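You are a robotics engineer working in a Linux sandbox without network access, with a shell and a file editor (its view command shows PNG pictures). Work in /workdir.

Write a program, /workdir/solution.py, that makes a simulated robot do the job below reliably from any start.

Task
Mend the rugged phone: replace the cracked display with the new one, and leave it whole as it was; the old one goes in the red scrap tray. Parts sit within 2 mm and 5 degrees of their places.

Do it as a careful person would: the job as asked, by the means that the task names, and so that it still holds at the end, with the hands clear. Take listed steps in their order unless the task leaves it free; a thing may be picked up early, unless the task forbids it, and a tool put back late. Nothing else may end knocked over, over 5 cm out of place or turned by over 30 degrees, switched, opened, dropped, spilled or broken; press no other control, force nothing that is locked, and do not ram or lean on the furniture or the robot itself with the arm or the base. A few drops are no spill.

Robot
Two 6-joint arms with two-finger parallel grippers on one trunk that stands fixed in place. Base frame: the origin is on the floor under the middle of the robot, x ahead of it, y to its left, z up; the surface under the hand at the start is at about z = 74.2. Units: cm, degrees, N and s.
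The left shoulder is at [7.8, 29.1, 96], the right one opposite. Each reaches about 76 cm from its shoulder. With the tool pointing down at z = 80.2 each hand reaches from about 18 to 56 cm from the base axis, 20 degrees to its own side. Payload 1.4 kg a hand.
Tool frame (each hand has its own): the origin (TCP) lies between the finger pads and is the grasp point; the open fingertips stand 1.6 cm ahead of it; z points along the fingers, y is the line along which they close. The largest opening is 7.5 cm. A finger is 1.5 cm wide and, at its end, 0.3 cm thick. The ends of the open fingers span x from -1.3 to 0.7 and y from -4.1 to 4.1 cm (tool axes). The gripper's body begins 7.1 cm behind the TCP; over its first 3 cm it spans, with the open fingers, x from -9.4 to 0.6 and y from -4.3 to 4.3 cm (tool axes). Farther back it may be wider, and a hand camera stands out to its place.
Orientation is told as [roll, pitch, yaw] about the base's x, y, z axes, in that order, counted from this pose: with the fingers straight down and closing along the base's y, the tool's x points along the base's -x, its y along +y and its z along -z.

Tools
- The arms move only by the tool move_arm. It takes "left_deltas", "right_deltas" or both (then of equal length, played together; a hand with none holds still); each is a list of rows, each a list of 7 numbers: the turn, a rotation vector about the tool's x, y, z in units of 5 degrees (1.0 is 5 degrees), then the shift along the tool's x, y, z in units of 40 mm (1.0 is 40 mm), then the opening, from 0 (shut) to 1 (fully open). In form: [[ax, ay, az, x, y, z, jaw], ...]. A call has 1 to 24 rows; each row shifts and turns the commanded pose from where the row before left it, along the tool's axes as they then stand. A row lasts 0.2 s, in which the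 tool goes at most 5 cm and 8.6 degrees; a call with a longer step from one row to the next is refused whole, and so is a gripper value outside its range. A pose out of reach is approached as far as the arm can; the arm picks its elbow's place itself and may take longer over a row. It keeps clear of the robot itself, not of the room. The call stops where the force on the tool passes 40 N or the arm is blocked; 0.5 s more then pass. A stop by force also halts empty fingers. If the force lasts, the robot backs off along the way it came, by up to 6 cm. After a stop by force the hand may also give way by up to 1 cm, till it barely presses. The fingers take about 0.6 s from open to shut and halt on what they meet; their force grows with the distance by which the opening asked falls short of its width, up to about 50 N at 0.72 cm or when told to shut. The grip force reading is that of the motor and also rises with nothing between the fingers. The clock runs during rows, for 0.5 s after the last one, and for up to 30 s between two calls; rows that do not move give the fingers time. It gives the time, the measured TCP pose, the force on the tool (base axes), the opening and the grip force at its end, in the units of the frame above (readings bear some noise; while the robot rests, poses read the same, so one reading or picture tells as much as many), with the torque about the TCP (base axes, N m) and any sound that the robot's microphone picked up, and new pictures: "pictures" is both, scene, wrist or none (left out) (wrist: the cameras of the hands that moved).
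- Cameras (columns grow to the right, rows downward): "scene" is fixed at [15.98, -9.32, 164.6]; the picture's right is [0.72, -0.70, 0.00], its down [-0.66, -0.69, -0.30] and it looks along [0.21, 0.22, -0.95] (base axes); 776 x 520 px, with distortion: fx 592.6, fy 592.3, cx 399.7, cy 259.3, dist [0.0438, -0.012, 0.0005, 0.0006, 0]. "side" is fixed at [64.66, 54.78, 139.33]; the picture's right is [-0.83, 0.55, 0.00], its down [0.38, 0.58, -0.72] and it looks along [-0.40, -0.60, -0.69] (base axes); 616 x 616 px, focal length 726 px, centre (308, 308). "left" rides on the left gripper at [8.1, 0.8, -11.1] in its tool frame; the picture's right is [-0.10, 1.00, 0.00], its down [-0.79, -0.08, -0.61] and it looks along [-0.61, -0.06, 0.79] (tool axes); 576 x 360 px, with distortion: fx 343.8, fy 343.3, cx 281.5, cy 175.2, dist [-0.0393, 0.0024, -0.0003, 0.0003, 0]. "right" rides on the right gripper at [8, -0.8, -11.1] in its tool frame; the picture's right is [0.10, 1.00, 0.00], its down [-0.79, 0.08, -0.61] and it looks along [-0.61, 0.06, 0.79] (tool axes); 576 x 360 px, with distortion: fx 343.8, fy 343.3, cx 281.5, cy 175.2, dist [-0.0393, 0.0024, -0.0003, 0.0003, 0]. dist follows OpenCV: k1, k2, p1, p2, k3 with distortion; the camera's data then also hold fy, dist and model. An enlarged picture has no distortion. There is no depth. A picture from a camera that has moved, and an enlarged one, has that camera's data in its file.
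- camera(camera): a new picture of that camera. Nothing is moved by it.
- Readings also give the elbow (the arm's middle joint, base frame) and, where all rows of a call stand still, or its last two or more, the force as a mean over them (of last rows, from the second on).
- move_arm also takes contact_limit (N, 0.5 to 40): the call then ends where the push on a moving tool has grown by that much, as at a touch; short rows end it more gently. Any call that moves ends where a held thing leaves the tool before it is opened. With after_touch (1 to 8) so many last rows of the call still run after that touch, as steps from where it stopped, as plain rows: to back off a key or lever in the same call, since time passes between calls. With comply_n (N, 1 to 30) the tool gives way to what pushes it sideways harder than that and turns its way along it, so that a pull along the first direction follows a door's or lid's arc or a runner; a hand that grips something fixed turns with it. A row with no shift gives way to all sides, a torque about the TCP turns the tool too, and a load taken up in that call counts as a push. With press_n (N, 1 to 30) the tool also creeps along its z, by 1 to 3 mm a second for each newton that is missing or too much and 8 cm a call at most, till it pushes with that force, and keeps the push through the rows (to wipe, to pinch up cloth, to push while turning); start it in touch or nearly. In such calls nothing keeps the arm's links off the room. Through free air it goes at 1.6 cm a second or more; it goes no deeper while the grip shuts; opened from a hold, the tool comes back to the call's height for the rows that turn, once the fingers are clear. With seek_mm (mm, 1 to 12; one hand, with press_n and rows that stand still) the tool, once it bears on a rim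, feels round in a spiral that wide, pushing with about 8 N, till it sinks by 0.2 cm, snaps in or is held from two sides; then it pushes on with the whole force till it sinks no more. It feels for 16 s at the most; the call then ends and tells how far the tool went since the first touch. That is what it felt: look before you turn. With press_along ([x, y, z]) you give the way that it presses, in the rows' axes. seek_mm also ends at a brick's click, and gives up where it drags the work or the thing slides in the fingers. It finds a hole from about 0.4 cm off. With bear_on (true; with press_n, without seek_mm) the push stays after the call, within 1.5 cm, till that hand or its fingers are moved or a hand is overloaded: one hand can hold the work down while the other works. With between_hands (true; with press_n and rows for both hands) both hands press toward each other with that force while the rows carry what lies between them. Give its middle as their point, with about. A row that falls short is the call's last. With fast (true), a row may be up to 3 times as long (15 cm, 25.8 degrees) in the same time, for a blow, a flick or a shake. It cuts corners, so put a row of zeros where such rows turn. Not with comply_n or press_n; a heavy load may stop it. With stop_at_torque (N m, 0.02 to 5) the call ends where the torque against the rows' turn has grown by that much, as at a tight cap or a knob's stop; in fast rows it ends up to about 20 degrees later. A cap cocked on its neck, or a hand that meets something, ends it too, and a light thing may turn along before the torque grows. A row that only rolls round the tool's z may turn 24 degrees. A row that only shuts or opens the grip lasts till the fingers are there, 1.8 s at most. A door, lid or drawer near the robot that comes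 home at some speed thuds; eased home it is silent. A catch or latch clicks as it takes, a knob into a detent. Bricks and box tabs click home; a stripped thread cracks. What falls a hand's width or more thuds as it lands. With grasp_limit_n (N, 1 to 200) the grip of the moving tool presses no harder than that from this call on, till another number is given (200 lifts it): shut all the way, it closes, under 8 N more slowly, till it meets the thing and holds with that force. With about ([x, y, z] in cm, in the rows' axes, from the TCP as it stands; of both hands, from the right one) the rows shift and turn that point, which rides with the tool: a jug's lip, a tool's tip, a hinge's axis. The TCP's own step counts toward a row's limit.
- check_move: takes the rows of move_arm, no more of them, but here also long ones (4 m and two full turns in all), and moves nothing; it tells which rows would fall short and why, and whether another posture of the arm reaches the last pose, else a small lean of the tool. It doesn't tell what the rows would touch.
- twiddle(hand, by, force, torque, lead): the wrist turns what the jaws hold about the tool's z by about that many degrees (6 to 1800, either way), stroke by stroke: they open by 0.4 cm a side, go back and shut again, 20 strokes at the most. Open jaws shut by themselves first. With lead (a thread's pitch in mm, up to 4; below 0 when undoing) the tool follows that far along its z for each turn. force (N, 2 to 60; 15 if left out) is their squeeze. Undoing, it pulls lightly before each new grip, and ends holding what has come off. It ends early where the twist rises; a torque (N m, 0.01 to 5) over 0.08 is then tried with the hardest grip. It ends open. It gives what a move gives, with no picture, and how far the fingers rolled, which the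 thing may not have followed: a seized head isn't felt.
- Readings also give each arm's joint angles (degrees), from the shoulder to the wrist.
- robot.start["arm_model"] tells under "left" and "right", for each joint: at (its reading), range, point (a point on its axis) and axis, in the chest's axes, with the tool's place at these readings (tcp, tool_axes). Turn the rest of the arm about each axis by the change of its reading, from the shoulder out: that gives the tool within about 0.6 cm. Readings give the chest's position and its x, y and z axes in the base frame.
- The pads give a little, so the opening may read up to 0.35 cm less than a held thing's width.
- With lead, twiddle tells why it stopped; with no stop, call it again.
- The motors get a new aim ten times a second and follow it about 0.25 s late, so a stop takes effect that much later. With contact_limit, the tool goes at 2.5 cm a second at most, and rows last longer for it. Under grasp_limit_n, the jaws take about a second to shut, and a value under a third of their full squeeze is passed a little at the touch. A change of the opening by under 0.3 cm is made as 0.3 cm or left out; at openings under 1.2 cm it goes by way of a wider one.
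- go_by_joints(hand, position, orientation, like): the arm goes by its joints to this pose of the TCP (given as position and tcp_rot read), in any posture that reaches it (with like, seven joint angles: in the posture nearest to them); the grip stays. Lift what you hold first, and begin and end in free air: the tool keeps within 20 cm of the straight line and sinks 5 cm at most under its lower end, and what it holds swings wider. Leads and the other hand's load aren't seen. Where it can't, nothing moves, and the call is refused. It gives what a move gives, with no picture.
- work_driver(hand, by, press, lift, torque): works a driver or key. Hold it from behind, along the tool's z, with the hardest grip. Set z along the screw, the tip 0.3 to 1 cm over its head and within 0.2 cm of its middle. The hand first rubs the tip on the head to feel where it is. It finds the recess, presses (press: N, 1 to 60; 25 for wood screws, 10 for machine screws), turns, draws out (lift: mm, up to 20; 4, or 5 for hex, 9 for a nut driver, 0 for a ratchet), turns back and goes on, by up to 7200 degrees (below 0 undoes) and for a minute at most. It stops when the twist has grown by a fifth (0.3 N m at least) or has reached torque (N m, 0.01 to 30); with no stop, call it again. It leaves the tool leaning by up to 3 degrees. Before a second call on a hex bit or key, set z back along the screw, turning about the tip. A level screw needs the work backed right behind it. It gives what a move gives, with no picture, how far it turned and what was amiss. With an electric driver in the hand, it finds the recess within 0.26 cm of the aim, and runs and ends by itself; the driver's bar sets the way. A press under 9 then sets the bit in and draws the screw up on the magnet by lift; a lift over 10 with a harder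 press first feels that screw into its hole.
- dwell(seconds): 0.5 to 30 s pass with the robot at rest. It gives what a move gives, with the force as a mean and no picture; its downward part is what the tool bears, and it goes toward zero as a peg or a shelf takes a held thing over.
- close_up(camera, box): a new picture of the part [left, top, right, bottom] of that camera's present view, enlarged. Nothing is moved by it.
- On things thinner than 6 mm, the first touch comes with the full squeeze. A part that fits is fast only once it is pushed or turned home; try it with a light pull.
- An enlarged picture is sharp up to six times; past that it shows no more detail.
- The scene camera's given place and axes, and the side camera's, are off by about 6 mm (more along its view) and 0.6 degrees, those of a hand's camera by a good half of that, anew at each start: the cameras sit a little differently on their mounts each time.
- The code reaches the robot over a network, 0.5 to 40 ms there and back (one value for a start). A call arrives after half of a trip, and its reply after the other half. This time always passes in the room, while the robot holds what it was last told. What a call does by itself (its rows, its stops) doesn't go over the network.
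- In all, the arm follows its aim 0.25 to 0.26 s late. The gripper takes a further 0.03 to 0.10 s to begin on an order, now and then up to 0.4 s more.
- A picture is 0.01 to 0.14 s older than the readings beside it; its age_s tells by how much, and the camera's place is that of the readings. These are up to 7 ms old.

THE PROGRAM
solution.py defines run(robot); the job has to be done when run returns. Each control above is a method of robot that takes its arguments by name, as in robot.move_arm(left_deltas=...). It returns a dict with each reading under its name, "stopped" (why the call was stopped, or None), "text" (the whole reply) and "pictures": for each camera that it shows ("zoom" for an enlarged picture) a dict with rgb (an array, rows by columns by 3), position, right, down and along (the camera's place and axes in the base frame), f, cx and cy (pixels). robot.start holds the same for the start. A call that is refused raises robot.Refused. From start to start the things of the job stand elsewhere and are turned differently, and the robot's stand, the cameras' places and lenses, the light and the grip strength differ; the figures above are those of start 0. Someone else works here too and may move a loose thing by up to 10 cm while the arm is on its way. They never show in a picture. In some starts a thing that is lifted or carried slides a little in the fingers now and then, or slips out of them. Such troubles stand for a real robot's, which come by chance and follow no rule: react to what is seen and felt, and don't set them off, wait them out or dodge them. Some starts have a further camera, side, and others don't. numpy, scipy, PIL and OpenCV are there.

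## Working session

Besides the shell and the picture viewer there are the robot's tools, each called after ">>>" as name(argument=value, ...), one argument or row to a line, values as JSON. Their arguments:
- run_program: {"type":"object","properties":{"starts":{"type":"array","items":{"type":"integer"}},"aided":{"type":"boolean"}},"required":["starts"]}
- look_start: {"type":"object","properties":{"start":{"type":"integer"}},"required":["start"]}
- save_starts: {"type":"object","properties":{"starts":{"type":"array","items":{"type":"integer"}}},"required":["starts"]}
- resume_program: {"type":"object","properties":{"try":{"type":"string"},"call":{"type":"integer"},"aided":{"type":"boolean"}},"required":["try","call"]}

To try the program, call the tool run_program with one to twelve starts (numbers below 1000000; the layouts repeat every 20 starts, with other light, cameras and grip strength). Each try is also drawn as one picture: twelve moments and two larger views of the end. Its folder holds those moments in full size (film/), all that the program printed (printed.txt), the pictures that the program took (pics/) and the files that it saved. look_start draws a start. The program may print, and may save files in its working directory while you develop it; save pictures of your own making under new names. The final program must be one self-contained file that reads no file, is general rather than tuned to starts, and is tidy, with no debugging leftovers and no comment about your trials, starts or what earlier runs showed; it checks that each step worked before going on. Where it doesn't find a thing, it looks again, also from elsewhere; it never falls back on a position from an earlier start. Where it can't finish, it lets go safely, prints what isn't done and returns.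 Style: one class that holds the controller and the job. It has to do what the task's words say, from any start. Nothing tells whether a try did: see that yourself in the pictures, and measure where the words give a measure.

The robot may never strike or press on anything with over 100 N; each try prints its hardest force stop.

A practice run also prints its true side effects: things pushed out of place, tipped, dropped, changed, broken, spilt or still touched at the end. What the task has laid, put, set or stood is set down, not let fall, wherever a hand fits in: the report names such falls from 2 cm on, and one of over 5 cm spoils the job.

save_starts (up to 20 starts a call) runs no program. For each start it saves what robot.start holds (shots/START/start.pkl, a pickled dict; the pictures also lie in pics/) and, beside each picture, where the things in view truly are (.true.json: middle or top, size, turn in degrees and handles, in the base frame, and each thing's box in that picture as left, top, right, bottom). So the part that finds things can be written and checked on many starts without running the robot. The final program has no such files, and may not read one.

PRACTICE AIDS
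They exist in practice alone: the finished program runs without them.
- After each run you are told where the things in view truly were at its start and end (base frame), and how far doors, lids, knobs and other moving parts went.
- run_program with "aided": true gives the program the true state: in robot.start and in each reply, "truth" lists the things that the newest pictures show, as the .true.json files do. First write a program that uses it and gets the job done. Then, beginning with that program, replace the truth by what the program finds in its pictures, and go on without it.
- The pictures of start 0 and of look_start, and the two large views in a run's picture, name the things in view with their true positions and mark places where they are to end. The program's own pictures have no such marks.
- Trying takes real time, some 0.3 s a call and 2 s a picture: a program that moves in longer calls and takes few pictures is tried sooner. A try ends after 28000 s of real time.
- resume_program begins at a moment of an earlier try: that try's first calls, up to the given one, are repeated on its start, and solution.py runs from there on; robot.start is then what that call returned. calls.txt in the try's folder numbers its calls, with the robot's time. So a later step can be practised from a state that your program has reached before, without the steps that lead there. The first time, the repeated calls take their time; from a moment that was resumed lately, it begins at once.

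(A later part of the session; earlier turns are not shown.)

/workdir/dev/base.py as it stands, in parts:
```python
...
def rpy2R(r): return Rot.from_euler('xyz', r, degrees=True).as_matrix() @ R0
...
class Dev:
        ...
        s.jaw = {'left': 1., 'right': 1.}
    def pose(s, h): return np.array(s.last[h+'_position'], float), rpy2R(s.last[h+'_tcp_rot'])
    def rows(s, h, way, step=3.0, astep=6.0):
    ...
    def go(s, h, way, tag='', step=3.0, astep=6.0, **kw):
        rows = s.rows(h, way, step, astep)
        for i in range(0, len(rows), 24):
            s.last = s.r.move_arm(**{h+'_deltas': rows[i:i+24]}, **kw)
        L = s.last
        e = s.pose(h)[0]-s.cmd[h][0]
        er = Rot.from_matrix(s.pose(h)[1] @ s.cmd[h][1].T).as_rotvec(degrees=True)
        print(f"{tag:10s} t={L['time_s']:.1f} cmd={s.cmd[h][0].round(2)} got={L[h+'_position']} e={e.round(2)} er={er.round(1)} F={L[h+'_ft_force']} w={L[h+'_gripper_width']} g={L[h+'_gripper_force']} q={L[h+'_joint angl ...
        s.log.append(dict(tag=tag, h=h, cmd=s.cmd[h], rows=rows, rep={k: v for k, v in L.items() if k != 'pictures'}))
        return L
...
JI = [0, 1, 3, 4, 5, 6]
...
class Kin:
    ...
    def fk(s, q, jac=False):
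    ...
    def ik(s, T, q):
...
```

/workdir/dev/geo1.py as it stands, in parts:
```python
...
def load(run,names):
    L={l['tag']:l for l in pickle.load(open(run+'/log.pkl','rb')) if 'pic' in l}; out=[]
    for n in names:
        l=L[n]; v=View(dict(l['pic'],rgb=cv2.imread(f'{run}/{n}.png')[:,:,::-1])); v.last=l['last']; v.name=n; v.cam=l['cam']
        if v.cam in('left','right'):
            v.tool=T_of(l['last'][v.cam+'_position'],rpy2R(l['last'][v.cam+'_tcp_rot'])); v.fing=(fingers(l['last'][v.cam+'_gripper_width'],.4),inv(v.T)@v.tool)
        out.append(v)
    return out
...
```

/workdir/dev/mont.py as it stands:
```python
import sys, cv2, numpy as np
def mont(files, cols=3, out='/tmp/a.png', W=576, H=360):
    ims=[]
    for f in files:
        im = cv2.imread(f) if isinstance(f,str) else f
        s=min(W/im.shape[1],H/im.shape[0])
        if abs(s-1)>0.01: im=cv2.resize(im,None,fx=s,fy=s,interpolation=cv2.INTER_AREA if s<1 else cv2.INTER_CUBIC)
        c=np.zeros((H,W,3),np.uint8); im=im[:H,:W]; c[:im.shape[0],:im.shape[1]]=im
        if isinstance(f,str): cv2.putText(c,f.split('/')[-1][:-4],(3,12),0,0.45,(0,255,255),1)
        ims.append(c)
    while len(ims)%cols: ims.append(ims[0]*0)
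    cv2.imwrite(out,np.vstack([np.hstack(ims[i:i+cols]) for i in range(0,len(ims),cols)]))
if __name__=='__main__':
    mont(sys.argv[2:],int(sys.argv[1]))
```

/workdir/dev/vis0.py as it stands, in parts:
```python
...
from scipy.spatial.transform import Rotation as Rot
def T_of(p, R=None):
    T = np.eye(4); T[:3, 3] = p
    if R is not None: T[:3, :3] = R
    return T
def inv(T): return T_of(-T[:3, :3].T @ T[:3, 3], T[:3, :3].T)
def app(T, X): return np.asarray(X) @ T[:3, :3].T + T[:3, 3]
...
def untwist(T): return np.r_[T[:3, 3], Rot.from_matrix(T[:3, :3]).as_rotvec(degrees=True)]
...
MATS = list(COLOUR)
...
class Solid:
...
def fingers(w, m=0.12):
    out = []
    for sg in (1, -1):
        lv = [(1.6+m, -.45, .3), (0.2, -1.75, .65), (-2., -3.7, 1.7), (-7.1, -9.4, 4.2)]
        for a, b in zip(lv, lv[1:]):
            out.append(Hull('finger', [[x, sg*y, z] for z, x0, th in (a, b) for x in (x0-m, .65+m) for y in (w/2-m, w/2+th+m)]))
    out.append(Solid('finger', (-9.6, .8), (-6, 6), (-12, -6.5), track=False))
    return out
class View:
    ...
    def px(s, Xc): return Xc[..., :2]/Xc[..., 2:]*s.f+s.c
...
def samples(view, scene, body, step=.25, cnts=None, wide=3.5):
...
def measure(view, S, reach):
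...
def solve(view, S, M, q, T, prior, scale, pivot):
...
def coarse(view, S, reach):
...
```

View /tmp/a.png

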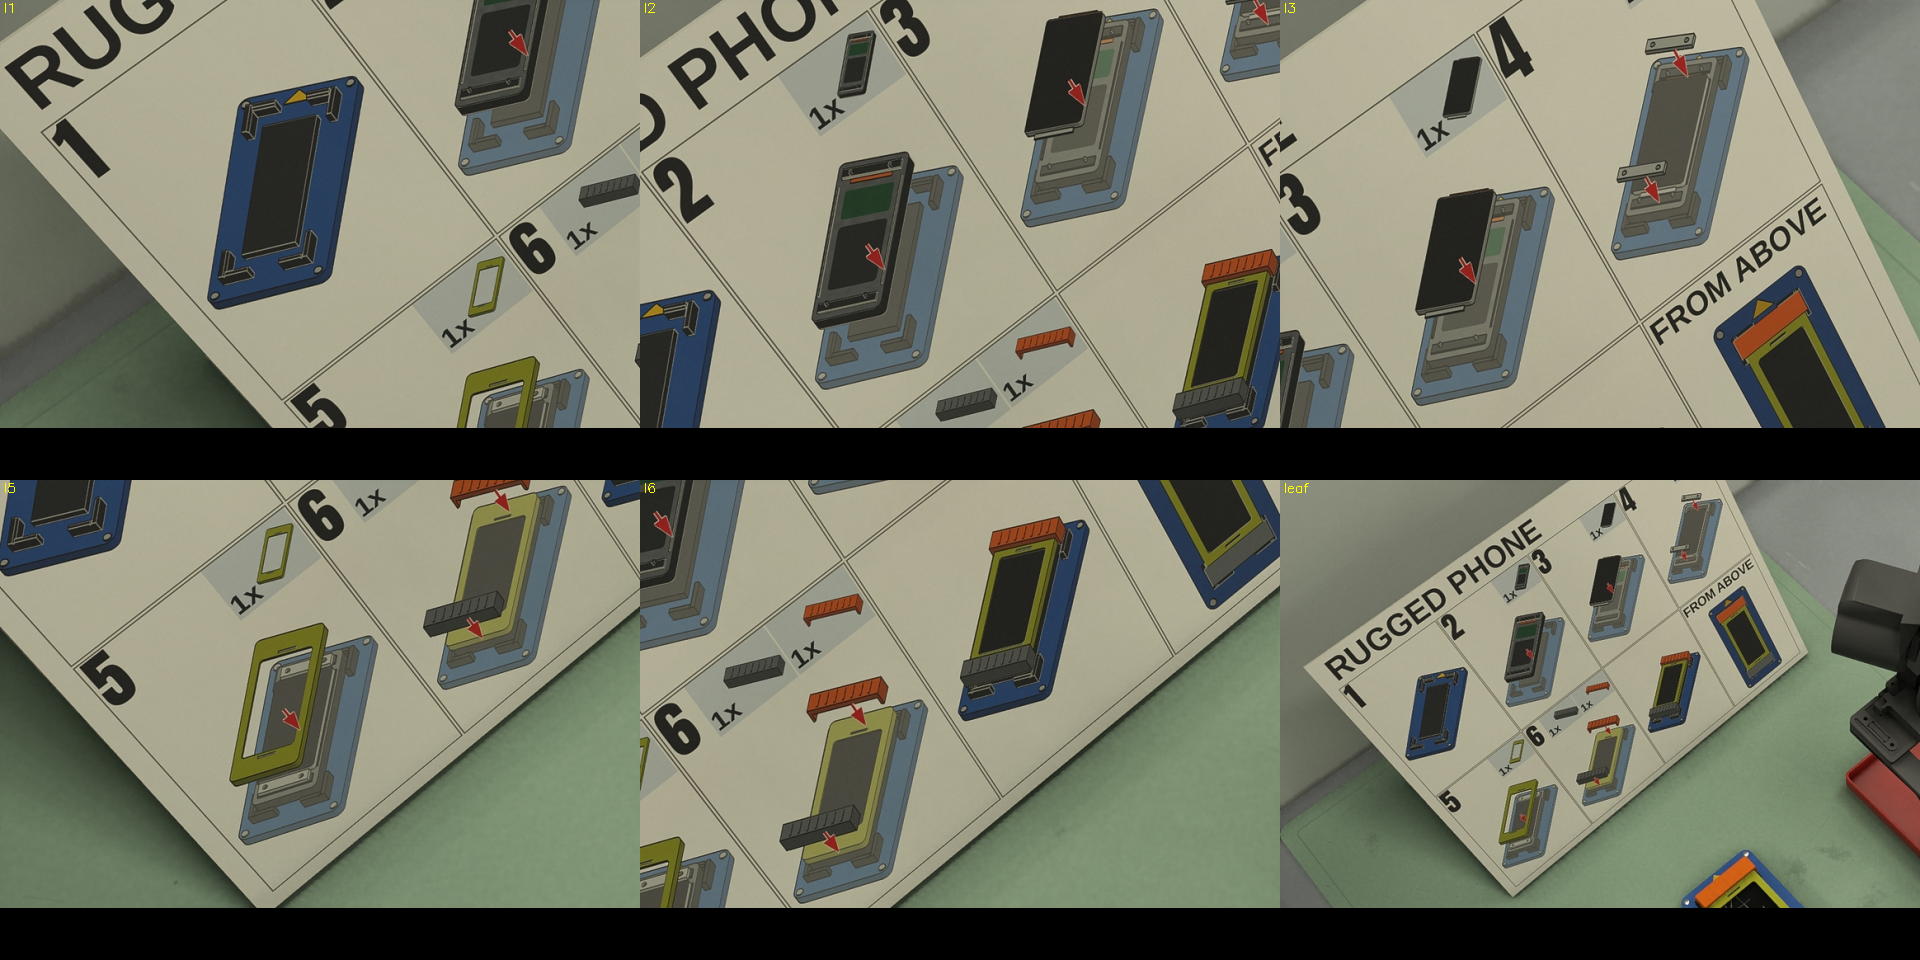

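```bash
cd /workdir; cat > dev/ctl0.py <<'EOF'
# development controller (needs base.py + vis0.py text in front)
FING=dict(y0=0.016,bx=-.504,bz=1.618,cx=-1.711,cy=0.006,az=1.608,dy=.271,ey=.55)
def fmodel(g,w):
    X=[];T=[]
    for sg in (1,-1):
        A=[.6,g['y0'],g['az']];B=[g['bx'],g['y0'],g['bz']];C=[g['cx'],g['cy'],.2];D=[.65,g['dy'],1.55];E=[.65,g['ey'],0.]
        top0=[.62,.14,1.6];top1=[.62,.22,1.6]
        for a,b,n,lo in ((C,B,8,.1),(B,A,8,.15),(top0,top1,4,0.1),(D,E,12,.1)):
            a=(np.array(a)+[0,w/2,0])*[1,sg,1];b=(np.array(b)+[0,w/2,0])*[1,sg,1]
            for u in np.linspace(lo,1-lo,n): X.append(a+u*(b-a));T.append((b-a)*sg)
    return np.array(X),np.array(T)
def fsamples(v,T,g,w):
    X,tg=fmodel(g,w); uv=v.px(app(T,X)); t=v.px(app(T,X+.01*tg))-uv; t/=np.linalg.norm(t,axis=1)[:,None]
    n=len(X); return dict(X=X,uv=uv,nr=np.c_[t[:,1],-t[:,0]],a=np.full(n,MATS.index('finger')),b=np.zeros(n,int))
def fmeasure(v,S,reach):
    R=[measure(v,dict(S,b=S['b']*0+MATS.index(m)),reach) for m in('mat','blue','yellow','red','white')]
    q=np.array([r[1] for r in R]); k=q.argmax(0); n=np.arange(len(k))
    inside=(S['uv']>6).all(1)&(S['uv']<v.size-6).all(1)
    return np.array([r[0] for r in R])[k,n],q[k,n]*inside
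def perr(A,B): return np.r_[A[:3,3]-B[:3,3],Rot.from_matrix(A[:3,:3]@B[:3,:3].T).as_rotvec(degrees=True)]
class Ctl:
    def __init__(s,robot):
        s.r=robot; s.last=robot.start; s.log=[]; s.n=0; s.calls=0
        s.K={h:Kin(robot.start,h) for h in('left','right')}
        s.cmd={h:s.pose(h) for h in s.K}; s.jaw={h:1. for h in s.K}
        s.D={h:np.array([[.55,1.3,.85,.6,.68,.6],[.55,1.85,1.2,.6,.68,.6]]) for h in s.K}
        s.cal={}
    def pose(s,h): return T_of(np.array(s.last[h+'_position'],float),rpy2R(s.last[h+'_tcp_rot']))
    def q(s,h):
        K=s.K[h]; qr=np.array(s.last[h+'_joint angles'])[JI]; q=qr.copy(); T=s.pose(h)
        for _ in range(2):
            F,J=K.fk(q,True); w=np.r_[[6.]*3,[1.]*3]
            q+=np.linalg.lstsq(np.r_[J*w[:,None],np.eye(6)],np.r_[perr(T,F)*w,qr-q],rcond=None)[0]
        return q
    def send(s,h,way,step=4.,astep=8.,tag='',**kw):
        rows=[]; T=s.cmd[h]
        for W in way:
            if not isinstance(W,np.ndarray): s.jaw[h]=W; W=T
            e=perr(W,T); n=max(1,int(np.ceil(max(np.linalg.norm(e[:3])/step,np.linalg.norm(e[3:])/astep))))
            for i in range(n):
                R=T[:3,:3]; rows.append([float(x) for x in(*(R.T@e[3:]/n/5),*(R.T@e[:3]/n/4),s.jaw[h])])
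                T=T_of(T[:3,3]+e[:3]/n,Rot.from_rotvec(e[3:]/n,degrees=True).as_matrix()@R)
        s.cmd[h]=T; qb=s.q(h)
        for i in range(0,len(rows),24):
            s.last=s.r.move_arm(**{h+'_deltas':rows[i:i+24]},**kw); s.calls+=1
            if s.last['stopped']: print('STOPPED',s.last['stopped']); break
        s.log.append(dict(tag=tag,h=h,cmd=T,qb=qb,q=s.q(h),rep={k:v for k,v in s.last.items() if k not in('pictures','truth')}))
    def stat(s,h,tag,T=None):
        L=s.last; e=perr(s.pose(h),s.cmd[h] if T is None else T)
        print(f"{tag:10s} n={s.calls} t={L['time_s']:.0f} p={L[h+'_position']} e={e.round(2)} F={L[h+'_ft_force']} w={L[h+'_gripper_width']} g={L[h+'_gripper_force']} {L.get('sound','')}")
    def aim(s,h,qt,q,still=.04):
        e=qt-q; D=s.D[h]
        return np.where(e>still,qt+D[0],np.where(e<-still,qt-D[1],q+(D[0]-D[1])/2))
    def line(s,h,T,step=1.,**kw):
        K=s.K[h]; q=s.q(h); P=K.fk(q); e=perr(T,P); n=max(1,int(np.ceil(max(np.linalg.norm(e[:3])/step,np.linalg.norm(e[3:])/6)))); way=[]
        for i in range(1,n+1):
            W=T_of(P[:3,3]+e[:3]*i/n,Rot.from_rotvec(e[3:]*i/n,degrees=True).as_matrix()@P[:3,:3])
            qt=K.ik(W,q); way.append(K.fk(s.aim(h,qt,q,.04/n))); q=qt
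        s.send(h,way+[way[-1]],tag='line',**kw)
    def settle(s,h,T,tol=.05,atol=.4,tries=12,verbose=False):
        K=s.K[h]
        for i in range(tries):
            q=s.q(h); qt=K.ik(T,q); F,J=K.fk(q,True); e=perr(T,s.pose(h))
            if verbose: print('   ',e.round(2),(qt-q).round(2))
            if np.abs(e[:3]).max()<tol and np.abs(e[3:]).max()<atol: break
            d=qt-q; reach=np.linalg.norm(J[:3],axis=0); still=np.minimum(tol*.5/reach,atol*.5)
            qc=s.aim(h,qt-np.sign(d)*.05,q,still); s.send(h,[K.fk(qc)]*2,tag='settle')
            q2=s.q(h)
            for j in range(6):
                if abs(d[j])>still[j]:
                    k=int(d[j]<0); lag=abs(qc[j]-q2[j])
                    if abs(q2[j]-q[j])>.04: s.D[h][k,j]+=.4*(lag-s.D[h][k,j])
                    else: s.D[h][k,j]+=.07
        return i
    def relax(s,h):
        q=s.q(h); s.send(h,[s.K[h].fk(s.aim(h,q,q))],tag='relax')
    def grip(s,h,w,**kw):
        s.send(h,[w/7.5,w/7.5,w/7.5],tag='grip',**kw)
    def view(s,h,name=None,box=[130,0,430,190],cam=None):
        r=s.r.close_up(camera=cam or h,box=box) if box else s.r.camera(camera=cam or h)
        p=r['pictures']['zoom' if box else cam or h]; v=View(p); v.tool=s.pose(h); v.w=s.last[h+'_gripper_width']
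        name=name or f'p{s.n:03d}'; s.n+=1; cv2.imwrite(name+'.png',p['rgb'][:,:,::-1])
        s.log.append(dict(tag=name,cam=cam or h,box=box,pic={k:x for k,x in p.items() if k!='rgb'},cal=s.cal.get(h),last={k:x for k,x in s.last.items() if k not in('pictures','truth')}))
        v.nom=inv(v.T)@v.tool
        return v
    def calibrate(s,h):
        s.grip(h,5.3); v=s.view(h,'cal'+h); T0=v.nom
        S=fsamples(v,T0,FING,v.w); sh,sc=coarse(v,S,45); T=T_of([sh[0]/v.f*15,sh[1]/v.f*15,0])@T0
        for reach in (14,8,4,3):
            S=fsamples(v,T,FING,v.w); M,q=fmeasure(v,S,reach); T,r,H=solve(v,S,M,q,T,(T0,np.array([.5,.5,.5,.3,.3,.3])),reach/2.5,np.zeros(3))
        s.cal[h]=T; print('cal',untwist(inv(T0)@T).round(2),np.median(np.abs(r)).round(2)); s.grip(h,7.5)
    def locate(s,h,sol,W,first=True,name=None,box=[130,0,430,190]):
        """W: believed pose of the thing in the reading frame. Returns pose in tool."""
        v=s.view(h,name,box); C=s.cal[h]; T=C@inv(v.tool)@W; fing=(fingers(v.w,.15),C)
        pr=(T,np.array([2,2,2,5,5,5.]))
        if first:
            S=samples(v,[(sol,T),fing],0); sh,sc=coarse(v,S,90)
            T=T_of([0,0,0],Rot.from_rotvec([-sh[1]/v.f,sh[0]/v.f,0]).as_matrix())@T
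        for reach in ((20,12,6,3,3) if first else (10,5,3)):
            S=samples(v,[(sol,T),fing],0); M,q=measure(v,S,reach); T,r,H=solve(v,S,M,q,T,pr,max(1,reach/2.5),np.zeros(3))
        s.log[-1]['T']=T
        print('   locate good',int(((q>.35)&(np.abs(r)<1)).sum()),'of',len(r))
        return inv(C)@T
    def save(s): pickle.dump(s.log,open('log.pkl','wb'))
G=dict(px=9.2,py=4.55,pz=.73,pr=.81,wx=5.02,wy=2.29,by=3.0,bz0=2.34,bz=3.1,ux0=5.82,ux1=7.52,uy=3.3,uz=3.55,uzl=2.25,bodyy=2.85,bodyz=1.4,kx=7.77,ky=3.39,kx0=5.78,kz=1.7)
def model(g=G,parts=('orange','grey','bezel')):
    S=[Solid('blue',(-g['px'],g['px']),(-g['py'],g['py']),(0,g['pz']),g['pr']),
       Solid('black',(-7.2,7.2),(-g['bodyy'],g['bodyy']),(g['bodyz'],2.4),.5),
       Solid('black',(-5,5),(-2,2),(.5,1.5),track=False),
       Solid('glass',(-5.2,5.2),(-2.5,2.5),(2.4,2.9),track=False)]
    for s in (1,-1):
        if 'bezel' in parts: S+=[Solid('yellow',(-7.2,7.2),(s*g['wy'],s*g['by']),(2.92,g['bz'])),Solid('yellow',(-7.2,7.2),(s*2.87,s*g['by']),(g['bz0'],2.92)),Solid('yellow',(s*g['wx'],s*7.2),(-2.5,2.5),(2.92,g['bz']))]
        m='orange' if s>0 else 'grey'
        if m in parts: S+=[Solid(m,(s*g['ux0'],s*g['ux1']),(-g['uy'],g['uy']),(3.1,g['uz']),.15)]
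        for t in (1,-1):
            if m in parts: S+=[Solid(m,(s*g['ux0'],s*g['ux1']),(t*3.05,t*g['uy']),(g['uzl'],3.1),track=False)]
            S+=[Solid('black',(s*g['kx0'],s*g['kx']),(t*2.9,t*g['ky']),(g['pz'],g['kz'])),Solid('black',(s*7.3,s*g['kx']),(t*1.4,t*g['ky']),(g['pz'],g['kz'])),Solid('metal',(s*8.3,s*8.9),(t*3.65,t*4.25),(.8,.95),.3,track=False)]
    return S
class Job(Ctl):
    def fix(s,h,sol,first=False,**kw):
        """update phone pose s.W (level, reading frame) and s.dR (true = read @ dR)"""
        X=s.locate(h,sol,s.pose(h)@inv(s.true(h))@s.W,first,**kw); P=s.pose(h); Wr=P@X
        yaw=np.degrees(np.arctan2(Wr[1,0],Wr[0,0])); Rw=Rot.from_euler('z',yaw,degrees=True).as_matrix()
        Rt=Rw@X[:3,:3].T; s.dR[h]=P[:3,:3].T@Rt; s.W=T_of(P[:3,3]+Rt@X[:3,3],Rw)
        print('   W',s.W[:3,3].round(2),round(yaw,2),'dR',Rot.from_matrix(s.dR[h]).as_rotvec(degrees=True).round(2),'tool',(inv(X)[:3,3]).round(2))
    def true(s,h): return s.pose(h)@T_of([0,0,0],s.dR[h])
    def at(s,h,p,rpy=(0,0,0)): return s.W@T_of(p,rpy2R(rpy)@s.dR[h].T)
EOF
cat > dev/e11.py <<'EOF'
def run(robot):
    s=Job(robot); h='left'; s.dR={k:np.eye(3) for k in s.K}; s.W=T_of([38,4.5,74.2])
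    try: go(s,h)
    finally: s.save()
def go(s,h):
    s.send('right',[T_of([28,-38,97],rpy2R([0,0,0]))])
    s.send(h,[T_of([26,4.5,90],rpy2R([0,0,0]))]); s.calibrate(h)
    parts=['orange','grey','bezel']
    for name,x,z,park in(('orange',6.67,2.9,(6,-10)),('grey',-6.67,2.9,(0,-10)),('bezel',0,2.45,(0,10))):
        if name=='bezel': park=(-15,0)
        sol=model(parts=parts)
        s.line(h,s.at(h,[x,0,z+1.6+4])); s.fix(h,sol,True,name=name+'_a')
        s.line(h,s.at(h,[x,0,z+1.6+1.4])); s.settle(h,s.at(h,[x,0,z+1.6+1.4]),verbose=name=='orange'); s.fix(h,sol,name=name+'_b')
        T=s.at(h,[x,0,z+1.6+1.4]); s.settle(h,T); s.stat(h,'hover',T)
        T=s.at(h,[x,0,z+1.6]); s.line(h,T,.5); s.stat(h,'down',T); s.settle(h,T); s.stat(h,'down',T); s.fix(h,sol,name=name+'_c')
        s.relax(h); s.grip(h,0,grasp_limit_n=15); s.stat(h,'shut',T); s.view(h,name+'_d')
        for dz in(.3,.8,1.5,4):
            T=s.at(h,[x,0,z+1.6+dz]); s.line(h,T,.5); s.stat(h,'up',T); s.view(h,name+f'_u{dz}')
        s.view(h,name+'_full',box=None)
        parts.remove(name)
        T=s.at(h,[*park,z+1.6+4]); s.line(h,T,3)
        low=dict(orange=2.2,grey=2.2,bezel=2.35)[name]
        T=s.at(h,[*park,z+1.6-low+1]); s.line(h,T); s.view(h,name+'_p0')
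        T=s.at(h,[*park,z+1.6-low]); s.line(h,T,.5); s.stat(h,'park',T); s.view(h,name+'_p1')
        s.grip(h,7.5); s.view(h,name+'_p2'); s.line(h,s.at(h,[*park,z+1.6+4])); s.view(h,name+'_p3')
    k=0
    for p,r in(((-6,0,7),(0,0,0)),((0,0,7),(0,0,0)),((5,0,6.5),(0,0,0)),((6,0,6.5),(0,0,-80)),((0,0,7),(0,0,-80)),((-6,0,6.5),(0,0,-80)),((-6,0,6.5),(0,0,60))):
        s.line(h,s.at(h,p,r),3); s.view(h,f'in{k}'); s.view(h,f'in{k}z',box=[200,50,360,150]); k+=1
EOF
(cat dev/base.py; sed -e 's/^def T_of(p, R=None)/def T_of(p, R=None)/' dev/vis0.py; cat dev/ctl0.py dev/e11.py) > solution.py; python3 -c "import ast;ast.parse(open('solution.py').read())"
```

```text
(no output)
```

>>> run_program(
  starts=[15],
)

```text
start 15: the program ran to its end; ended at 181 s after 195 calls; force stops 0; side effects: none; picture: runs/011_start15/film.png
truly, at the start (base frame, cm): rugged phone body middle [38.0, 4.5, 76.3], turned -90.0 degrees; new display middle [38.8, 16.9, 75.5], turned -63.0 degrees; phone bezel middle [38.0, 4.5, 77.0], turned -90.0 degrees; orange bumper middle [44.6, 4.5, 77.1], turned -90.0 degrees; grey bumper middle [31.4, 4.5, 77.1], turned -90.0 degrees; cracked display middle [38.0, 4.5, 76.8], turned -90.0 degrees; scrap top [38.0, -18.0, 74.6], turned -90.0 degrees; red scrap tray middle [38.0, -18.0, 75.4], turned -90.0 degrees; purple cloth middle [36.8, -43.2, 75.5], its own corners [[40.0, -36.5, 74.2], [33.7, -41.9, 74.1], [31.2, -53.6, 74.1], [47.6, -42.1, 74.1]], 25% lying open; screen rest middle [38.8, 16.9, 74.7], turned -66.0 degrees; leaflet middle [69.7, 0.6, 87.5], turned -88.0 degrees
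truly, at the end (base frame, cm): rugged phone body middle [39.7, -0.8, 75.8], turned -108.0 degrees; new display middle [38.8, 16.9, 75.5], turned -63.0 degrees; phone bezel middle [39.7, -0.9, 76.4], turned -108.0 degrees; orange bumper middle [42.9, -1.7, 77.2], turned -91.0 degrees; grey bumper middle [33.4, 1.1, 76.9], turned -108.0 degrees; cracked display middle [39.7, -0.9, 76.2], turned -108.0 degrees; scrap top [38.0, -18.0, 74.6], turned -90.0 degrees; purple cloth middle [36.8, -43.2, 75.5], its own corners [[40.0, -36.5, 74.2], [33.7, -41.9, 74.1], [31.2, -53.6, 74.1], [47.6, -42.1, 74.1]], 25% lying open; red scrap tray middle [38.0, -18.0, 75.4], turned -90.0 degrees; leaflet middle [69.7, 0.6, 87.5], turned -88.0 degrees
[31.69, 4.59, 79.04] e=[ 0.13 -0.13  0.24 -0.08 -0.11  0.13] F=[0.0, -0.2, 3.6] w=7.49 g=0.0 
down       n=81 t=94 p=[31.67, 4.52, 78.97] e=[ 0.11 -0.2   0.17 -0.58 -0.01  0.16] F=[3.7, -1.1, 6.0] w=7.45 g=0.0 
   locate good 70 of 200
   W [38.14  4.7  74.23] -0.7 dR [ 0.81 -2.16  0.01] tool [-6.46 -0.26  4.74]
shut       n=83 t=100 p=[31.65, 4.28, 79.01] e=[ 0.09 -0.44  0.21 -1.27  0.1   0.21] F=[0.3, -0.8, 0.2] w=0.0 g=0.2 
up         n=84 t=101 p=[31.22, 5.12, 78.43] e=[-0.25  0.34 -0.6   0.49  0.64  0.06] F=[3.5, -2.5, -1.1] w=0.0 g=0.2 
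up         n=85 t=102 p=[31.41, 4.97, 79.12] e=[-0.06  0.19 -0.41  0.59  0.44  0.26] F=[1.6, -1.0, -2.3] w=0.0 g=0.0 
up         n=86 t=104 p=[31.4, 4.86, 79.83] e=[-0.07  0.08 -0.4   0.29  0.44  0.07] F=[-0.2, 0.3, -2.4] w=0.0 g=0.1 
up         n=87 t=105 p=[31.34, 5.01, 82.13] e=[-0.13  0.23 -0.6   0.59  0.54  0.06] F=[1.1, 1.2, -2.3] w=0.0 g=0.1 
park       n=90 t=110 p=[38.14, -5.64, 77.69] e=[ 0.13 -0.34  1.16 -0.72 -0.25 -0.19] F=[-6.0, 6.4, 3.7] w=0.0 g=0.1 
   locate good 41 of 291
   W [37.77  4.59 75.  ] -1.14 dR [1.81 1.13 0.15] tool [-0.03  0.28  6.32]
   locate good 33 of 212
   W [37.05  4.4  74.87] -3.29 dR [2.61 8.74 0.43] tool [0.7  0.24 5.6 ]
hover      n=109 t=132 p=[37.09, 4.39, 80.33] e=[ 0.04 -0.01  0.01 -0.1   0.05 -0.16] F=[2.2, -3.2, 1.2] w=7.49 g=0.1 
down       n=110 t=134 p=[37.06, 4.44, 79.0] e=[ 0.01  0.04  0.08  0.07 -0.46 -0.13] F=[0.2, -0.5, 2.0] w=7.49 g=0.1 
down       n=122 t=145 p=[36.99, 4.58, 78.72] e=[-0.06  0.18 -0.2   0.32  0.33 -0.1 ] F=[0.2, -0.9, -1.3] w=7.49 g=0.0 
   locate good 27 of 172
   W [37.17  4.68 74.94] -3.1 dR [0.34 7.08 0.33] tool [-0.17 -0.11  3.78]
shut       n=124 t=151 p=[37.36, 3.34, 78.74] e=[ 0.31 -1.06 -0.18 -2.98 -0.19 -0.51] F=[-0.9, -1.4, 0.8] w=0.86 g=18.8 
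STOPPED stopped in row 4 (left hand): the held thing left the tool; the commanded pose is now the measured one
up         n=125 t=153 p=[37.11, 4.44, 79.15] e=[-0.06 -0.24 -0.14 -0.61  0.31 -0.18] F=[0.3, 0.3, -0.1] w=0.0 g=1.0 
up         n=126 t=154 p=[37.31, 4.63, 79.23] e=[ 0.14 -0.05 -0.56  0.06 -0.22  0.2 ] F=[-1.1, 1.2, -1.2] w=0.0 g=1.2 
up         n=127 t=155 p=[37.09, 4.61, 79.38] e=[-0.08 -0.07 -1.11  0.29  0.27  0.03] F=[-1.1, 0.0, -2.3] w=0.0 g=1.1 
up         n=128 t=158 p=[37.06, 4.71, 81.57] e=[-0.11  0.03 -1.42  0.61  0.75  0.16] F=[-0.7, -0.8, -1.4] w=0.0 g=1.5 
park       n=131 t=162 p=[22.33, 5.37, 77.2] e=[ 0.14 -0.12  0.56  0.68  0.25  0.48] F=[0.0, -0.4, 2.0] w=0.0 g=0.9
```

```bash
cd /workdir/runs/011_start15; head -40 printed.txt; rm -f /tmp/a.png; python3 ../../dev/mont.py 3 orange_[abcd].png orange_u0.3.png orange_u1.5.png orange_u4.png orange_full.png orange_p1.png
```

```text
cal [ 0.18 -0.21 -0.13  0.21  0.   -0.06] 0.16
   locate good 169 of 179
   W [38.17  5.01 74.22] -0.57 dR [ 0.69 -1.48 -0.01] tool [ 6.67 -0.36  8.62]
    [-0.11  0.02 -0.15  0.09  0.18 -0.18] [ 0.07  0.    0.38 -0.21  0.04 -0.06]
    [-0.12 -0.   -0.23  0.19  0.28 -0.18] [ 0.09  0.21  0.17 -0.11  0.   -0.1 ]
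    [ 0.    0.2  -0.11  0.09  0.28  0.12] [-0.22  0.14  0.05  0.09 -0.04 -0.1 ]
    [-0.09 -0.06 -0.06 -0.01  0.18 -0.18] [ 0.09  0.02  0.13 -0.06 -0.11 -0.09]
    [ 0.04  0.15 -0.15  0.09  0.18  0.12] [-0.19  0.18  0.03 -0.05 -0.03 -0.08]
    [-0.05 -0.1  -0.01 -0.11 -0.02 -0.17] [ 0.11 -0.    0.04 -0.08 -0.11 -0.08]
    [ 0.06  0.05  0.03 -0.11 -0.02  0.03] [-0.12 -0.06  0.05 -0.1  -0.11 -0.1 ]
    [-0.07 -0.1  -0.04 -0.01  0.08 -0.18] [ 0.14  0.03  0.04 -0.06 -0.05 -0.07]
    [ 0.02  0.06 -0.03 -0.01  0.08  0.02] [-0.09  0.08 -0.06  0.04 -0.04 -0.08]
    [-0.07 -0.09 -0.05 -0.11  0.08 -0.17] [ 0.1   0.1  -0.06  0.01 -0.13 -0.09]
    [ 0.05  0.08 -0.   -0.11  0.08  0.03] [-0.15  0.02 -0.01 -0.01 -0.12 -0.12]
    [-0.08 -0.1  -0.05 -0.01  0.18 -0.18] [ 0.12  0.16 -0.15  0.09 -0.12 -0.08]
   locate good 164 of 212
   W [38.2   4.8  74.16] -0.56 dR [ 0.62 -3.7  -0.05] tool [6.64 0.21 5.95]
hover      n=30 t=36 p=[44.86, 4.71, 80.04] e=[-0.01 -0.02 -0.02 -0.02 -0.1  -0.01] F=[4.4, -2.1, -0.9] w=7.49 g=0.1 
down       n=31 t=37 p=[44.7, 4.79, 78.72] e=[-0.17  0.06  0.06  0.19  0.39 -0.02] F=[-2.1, 0.9, 1.7] w=7.49 g=0.1 
down       n=39 t=44 p=[44.83, 4.78, 78.64] e=[-0.04  0.05 -0.02  0.08  0.09 -0.02] F=[-1.2, 0.8, 0.2] w=7.49 g=0.2 
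   locate good 139 of 195
   W [38.2   4.88 74.23] -0.5 dR [ 0.5  -3.71 -0.03] tool [ 6.63 -0.04  4.41]
shut       n=41 t=47 p=[44.78, 4.78, 78.63] e=[-0.09  0.05 -0.03  0.18  0.19 -0.02] F=[-5.4, 1.9, 0.7] w=6.59 g=14.6 
up         n=42 t=48 p=[44.79, 4.81, 78.71] e=[-0.08 -0.01 -0.32  0.2   0.19 -0.1 ] F=[1.1, -1.4, -1.9] w=6.59 g=15.1 
up         n=43 t=49 p=[44.83, 4.79, 78.82] e=[-0.04 -0.03 -0.71  0.2   0.19  0.  ] F=[-2.3, 1.4, -2.6] w=6.59 g=14.4 
up         n=44 t=50 p=[44.84, 4.77, 79.0] e=[-0.03 -0.05 -1.23  0.2   0.19 -0.1 ] F=[-1.3, -0.5, -4.6] w=6.59 g=14.6 
up         n=45 t=52 p=[44.86, 4.81, 81.14] e=[-0.01 -0.01 -1.59  0.3   0.49 -0.01] F=[-0.6, 0.5, -5.3] w=6.59 g=15.7 
park       n=48 t=58 p=[42.61, -3.38, 78.32] e=[-1.5   1.79  1.79 -1.61 -2.1   0.39] F=[1.8, 0.6, 9.5] w=6.59 g=15.3 
   locate good 105 of 349
   W [38.57  4.34 74.31] -0.09 dR [ 2.68 -5.03 -0.01] tool [-6.96  0.73  8.41]
   locate good 80 of 255
   W [38.23  4.64 74.3 ] -0.66 dR [ 1.38 -3.71 -0.1 ] tool [-6.31 -0.3   5.9 ]
hover      n=68 t=81 p=[31.57, 4.77, 80.17] e=[ 0.01  0.05 -0.03  0.12  0.08  0.01] F=[0.6, 0.5, -0.1] w=7.49 g=0.0 
down       n=69 t=83 p=[31.69, 4.59, 79.04] e=[ 0.13 -0.13  0.24 -0.08 -0.11  0.13] F=[0.0, -0.2, 3.6] w=7.49 g=0.0 
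down       n=81 t=94 p=[31.67, 4.52, 78.97] e=[ 0.11 -0.2   0.17 -0.58 -0.01  0.16] F=[3.7, -1.1, 6.0] w=7.45 g=0.0 
   locate good 70 of 200
   W [38.14  4.7  74.23] -0.7 dR [ 0.81 -2.16  0.01] tool [-6.46 -0.26  4.74]
shut       n=83 t=100 p=[31.65, 4.28, 79.01] e=[ 0.09 -0.44  0.21 -1.27  0.1   0.21] F=[0.3, -0.8, 0.2] w=0.0 g=0.2 
up         n=84 t=101 p=[31.22, 5.12, 78.43] e=[-0.25  0.34 -0.6   0.49  0.64  0.06] F=[3.5, -2.5, -1.1] w=0.0 g=0.2 
up         n=85 t=102 p=[31.41, 4.97, 79.12] e=[-0.06  0.19 -0.41  0.59  0.44  0.26] F=[1.6, -1.0, -2.3] w=0.0 g=0.0 
```

View /tmp/a.png

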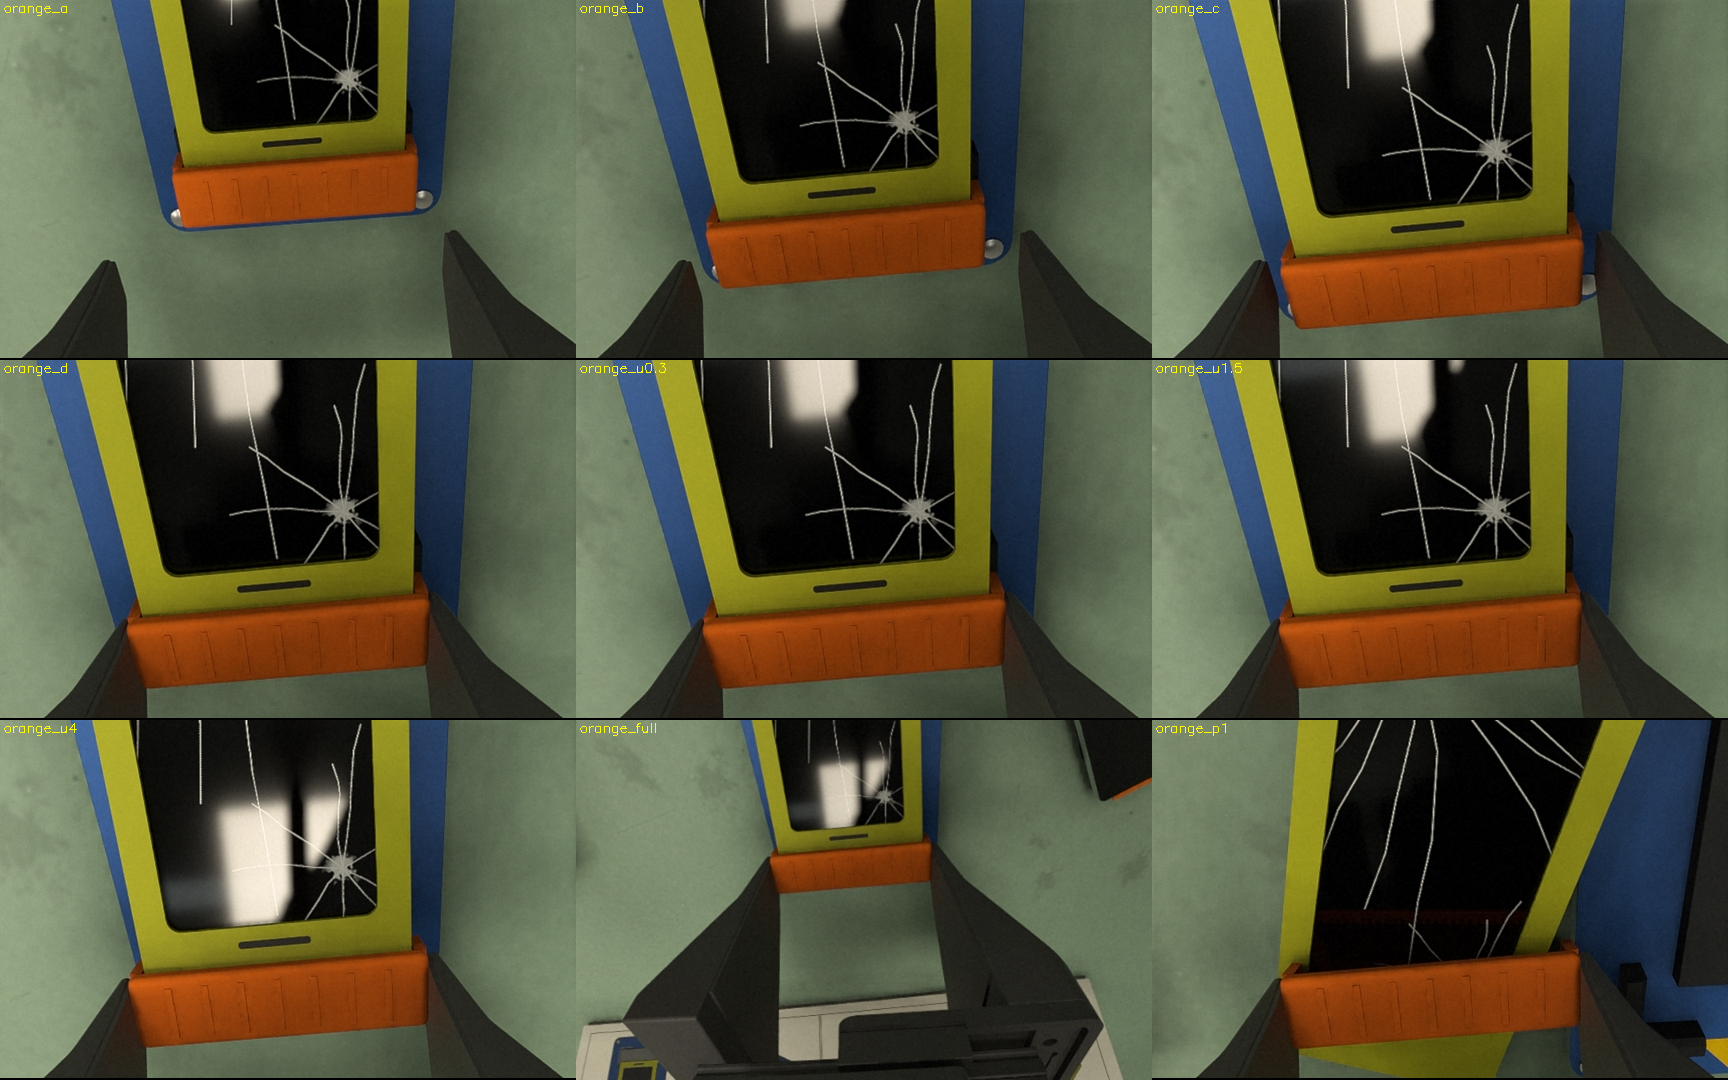

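View /workdir/runs/011_start15/film.png

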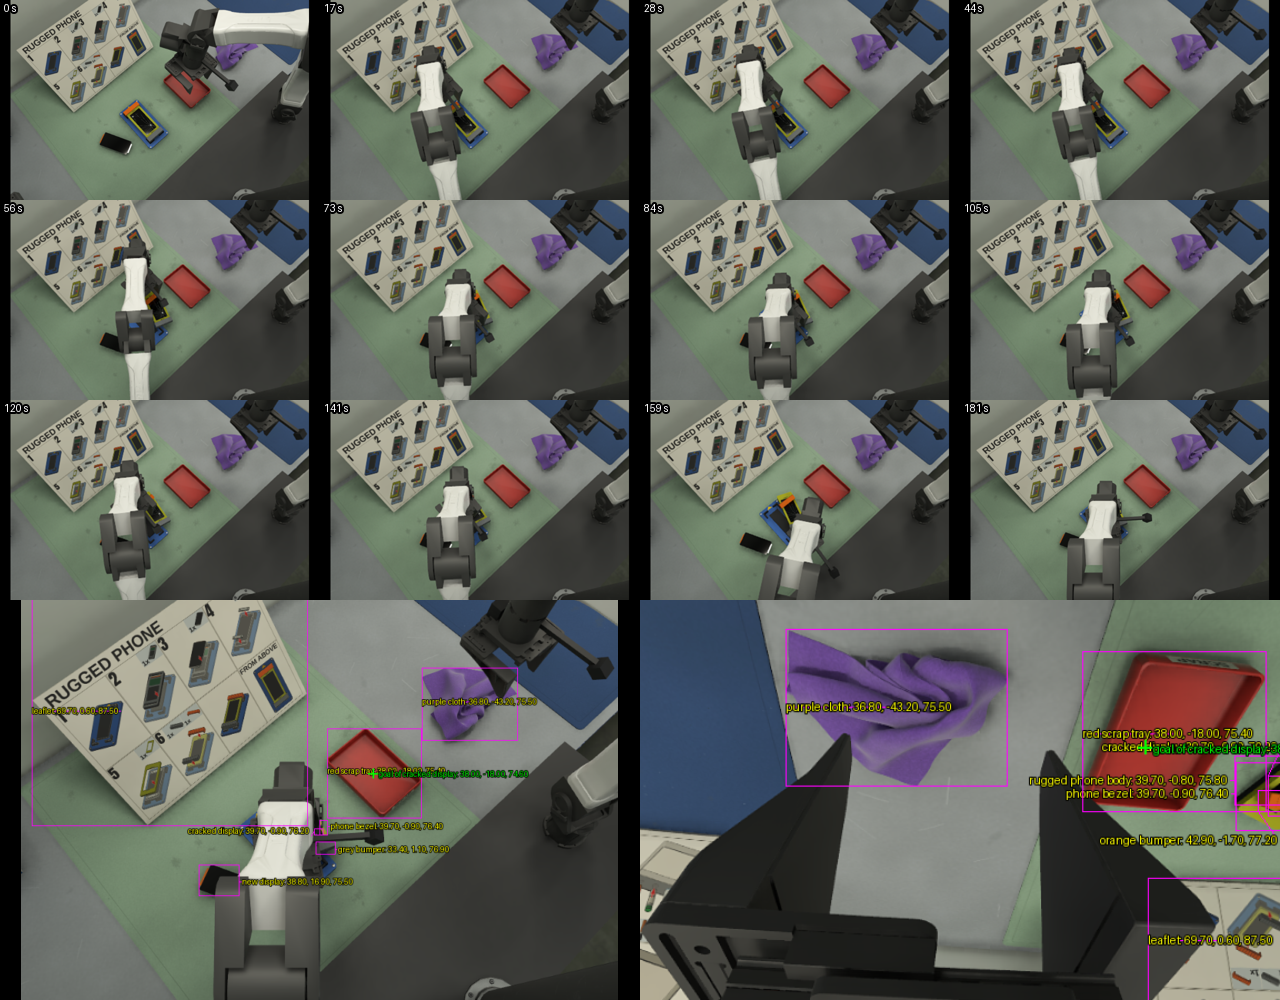

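```bash
cd /workdir/runs/011_start15; rm -f /tmp/a.png; python3 ../../dev/mont.py 3 orange_p[0123].png grey_a.png in0.png in1.png in3.png in4.png; sed -n 40,52p calls.txt | cut -c1-400; python3 -c "
import pickle
L=pickle.load(open('log.pkl','rb'))
for l in L:
    if 'rep' in l:
        t=l['rep']['text']
        if 'sound' in t or 'heard' in t or 'click' in t: print(l['rep']['time_s'],t[-400:])
print(L[5]['rep'].keys())
"
```

```text
40 42.3 s move_arm
41 43.2 s move_arm
42 44.1 s move_arm
43 44.1 s close_up
44 45.0 s move_arm
45 46.7 s move_arm
46 46.7 s close_up
47 47.6 s move_arm
48 47.6 s close_up
49 48.7 s move_arm
50 48.7 s close_up
51 50.0 s move_arm
52 50.0 s close_up
54.1 ght_ft_force: [0.0, -0.6, -0.7]
right_ft_torque: [-0.05, -0.03, -0.02]
right_gripper_width: 7.49
right_gripper_force: 0.0
right_joint angles: [-17.6, 0.4, 0.0, 106.4, 72.6, 90.3, -17.0]
right_elbow: [8.09, -30.71, 122.39]
left joints allow a turn about the tool's z of: [0.0, -80.0]
chest position: [0.02, -0.0, 95.99]
chest axes: [[1.0, 0.0, -0.0001], [0.0, 1.0, 0.0], [0.0001, 0.0, 1.0]]
heard: pop
dict_keys(['stopped', 'text', 'time_s', 'left_position', 'left_tcp_rot', 'left_ft_force', 'left_ft_torque', 'left_gripper_width', 'left_gripper_force', 'left_joint angles', 'left_elbow', 'right_position', 'right_tcp_rot', 'right_ft_force', 'right_ft_torque', 'right_gripper_width', 'right_gripper_force', 'right_joint angles', 'right_elbow', "left joints allow a turn about the tool's z of", 'chest position', 'chest axes'])
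```

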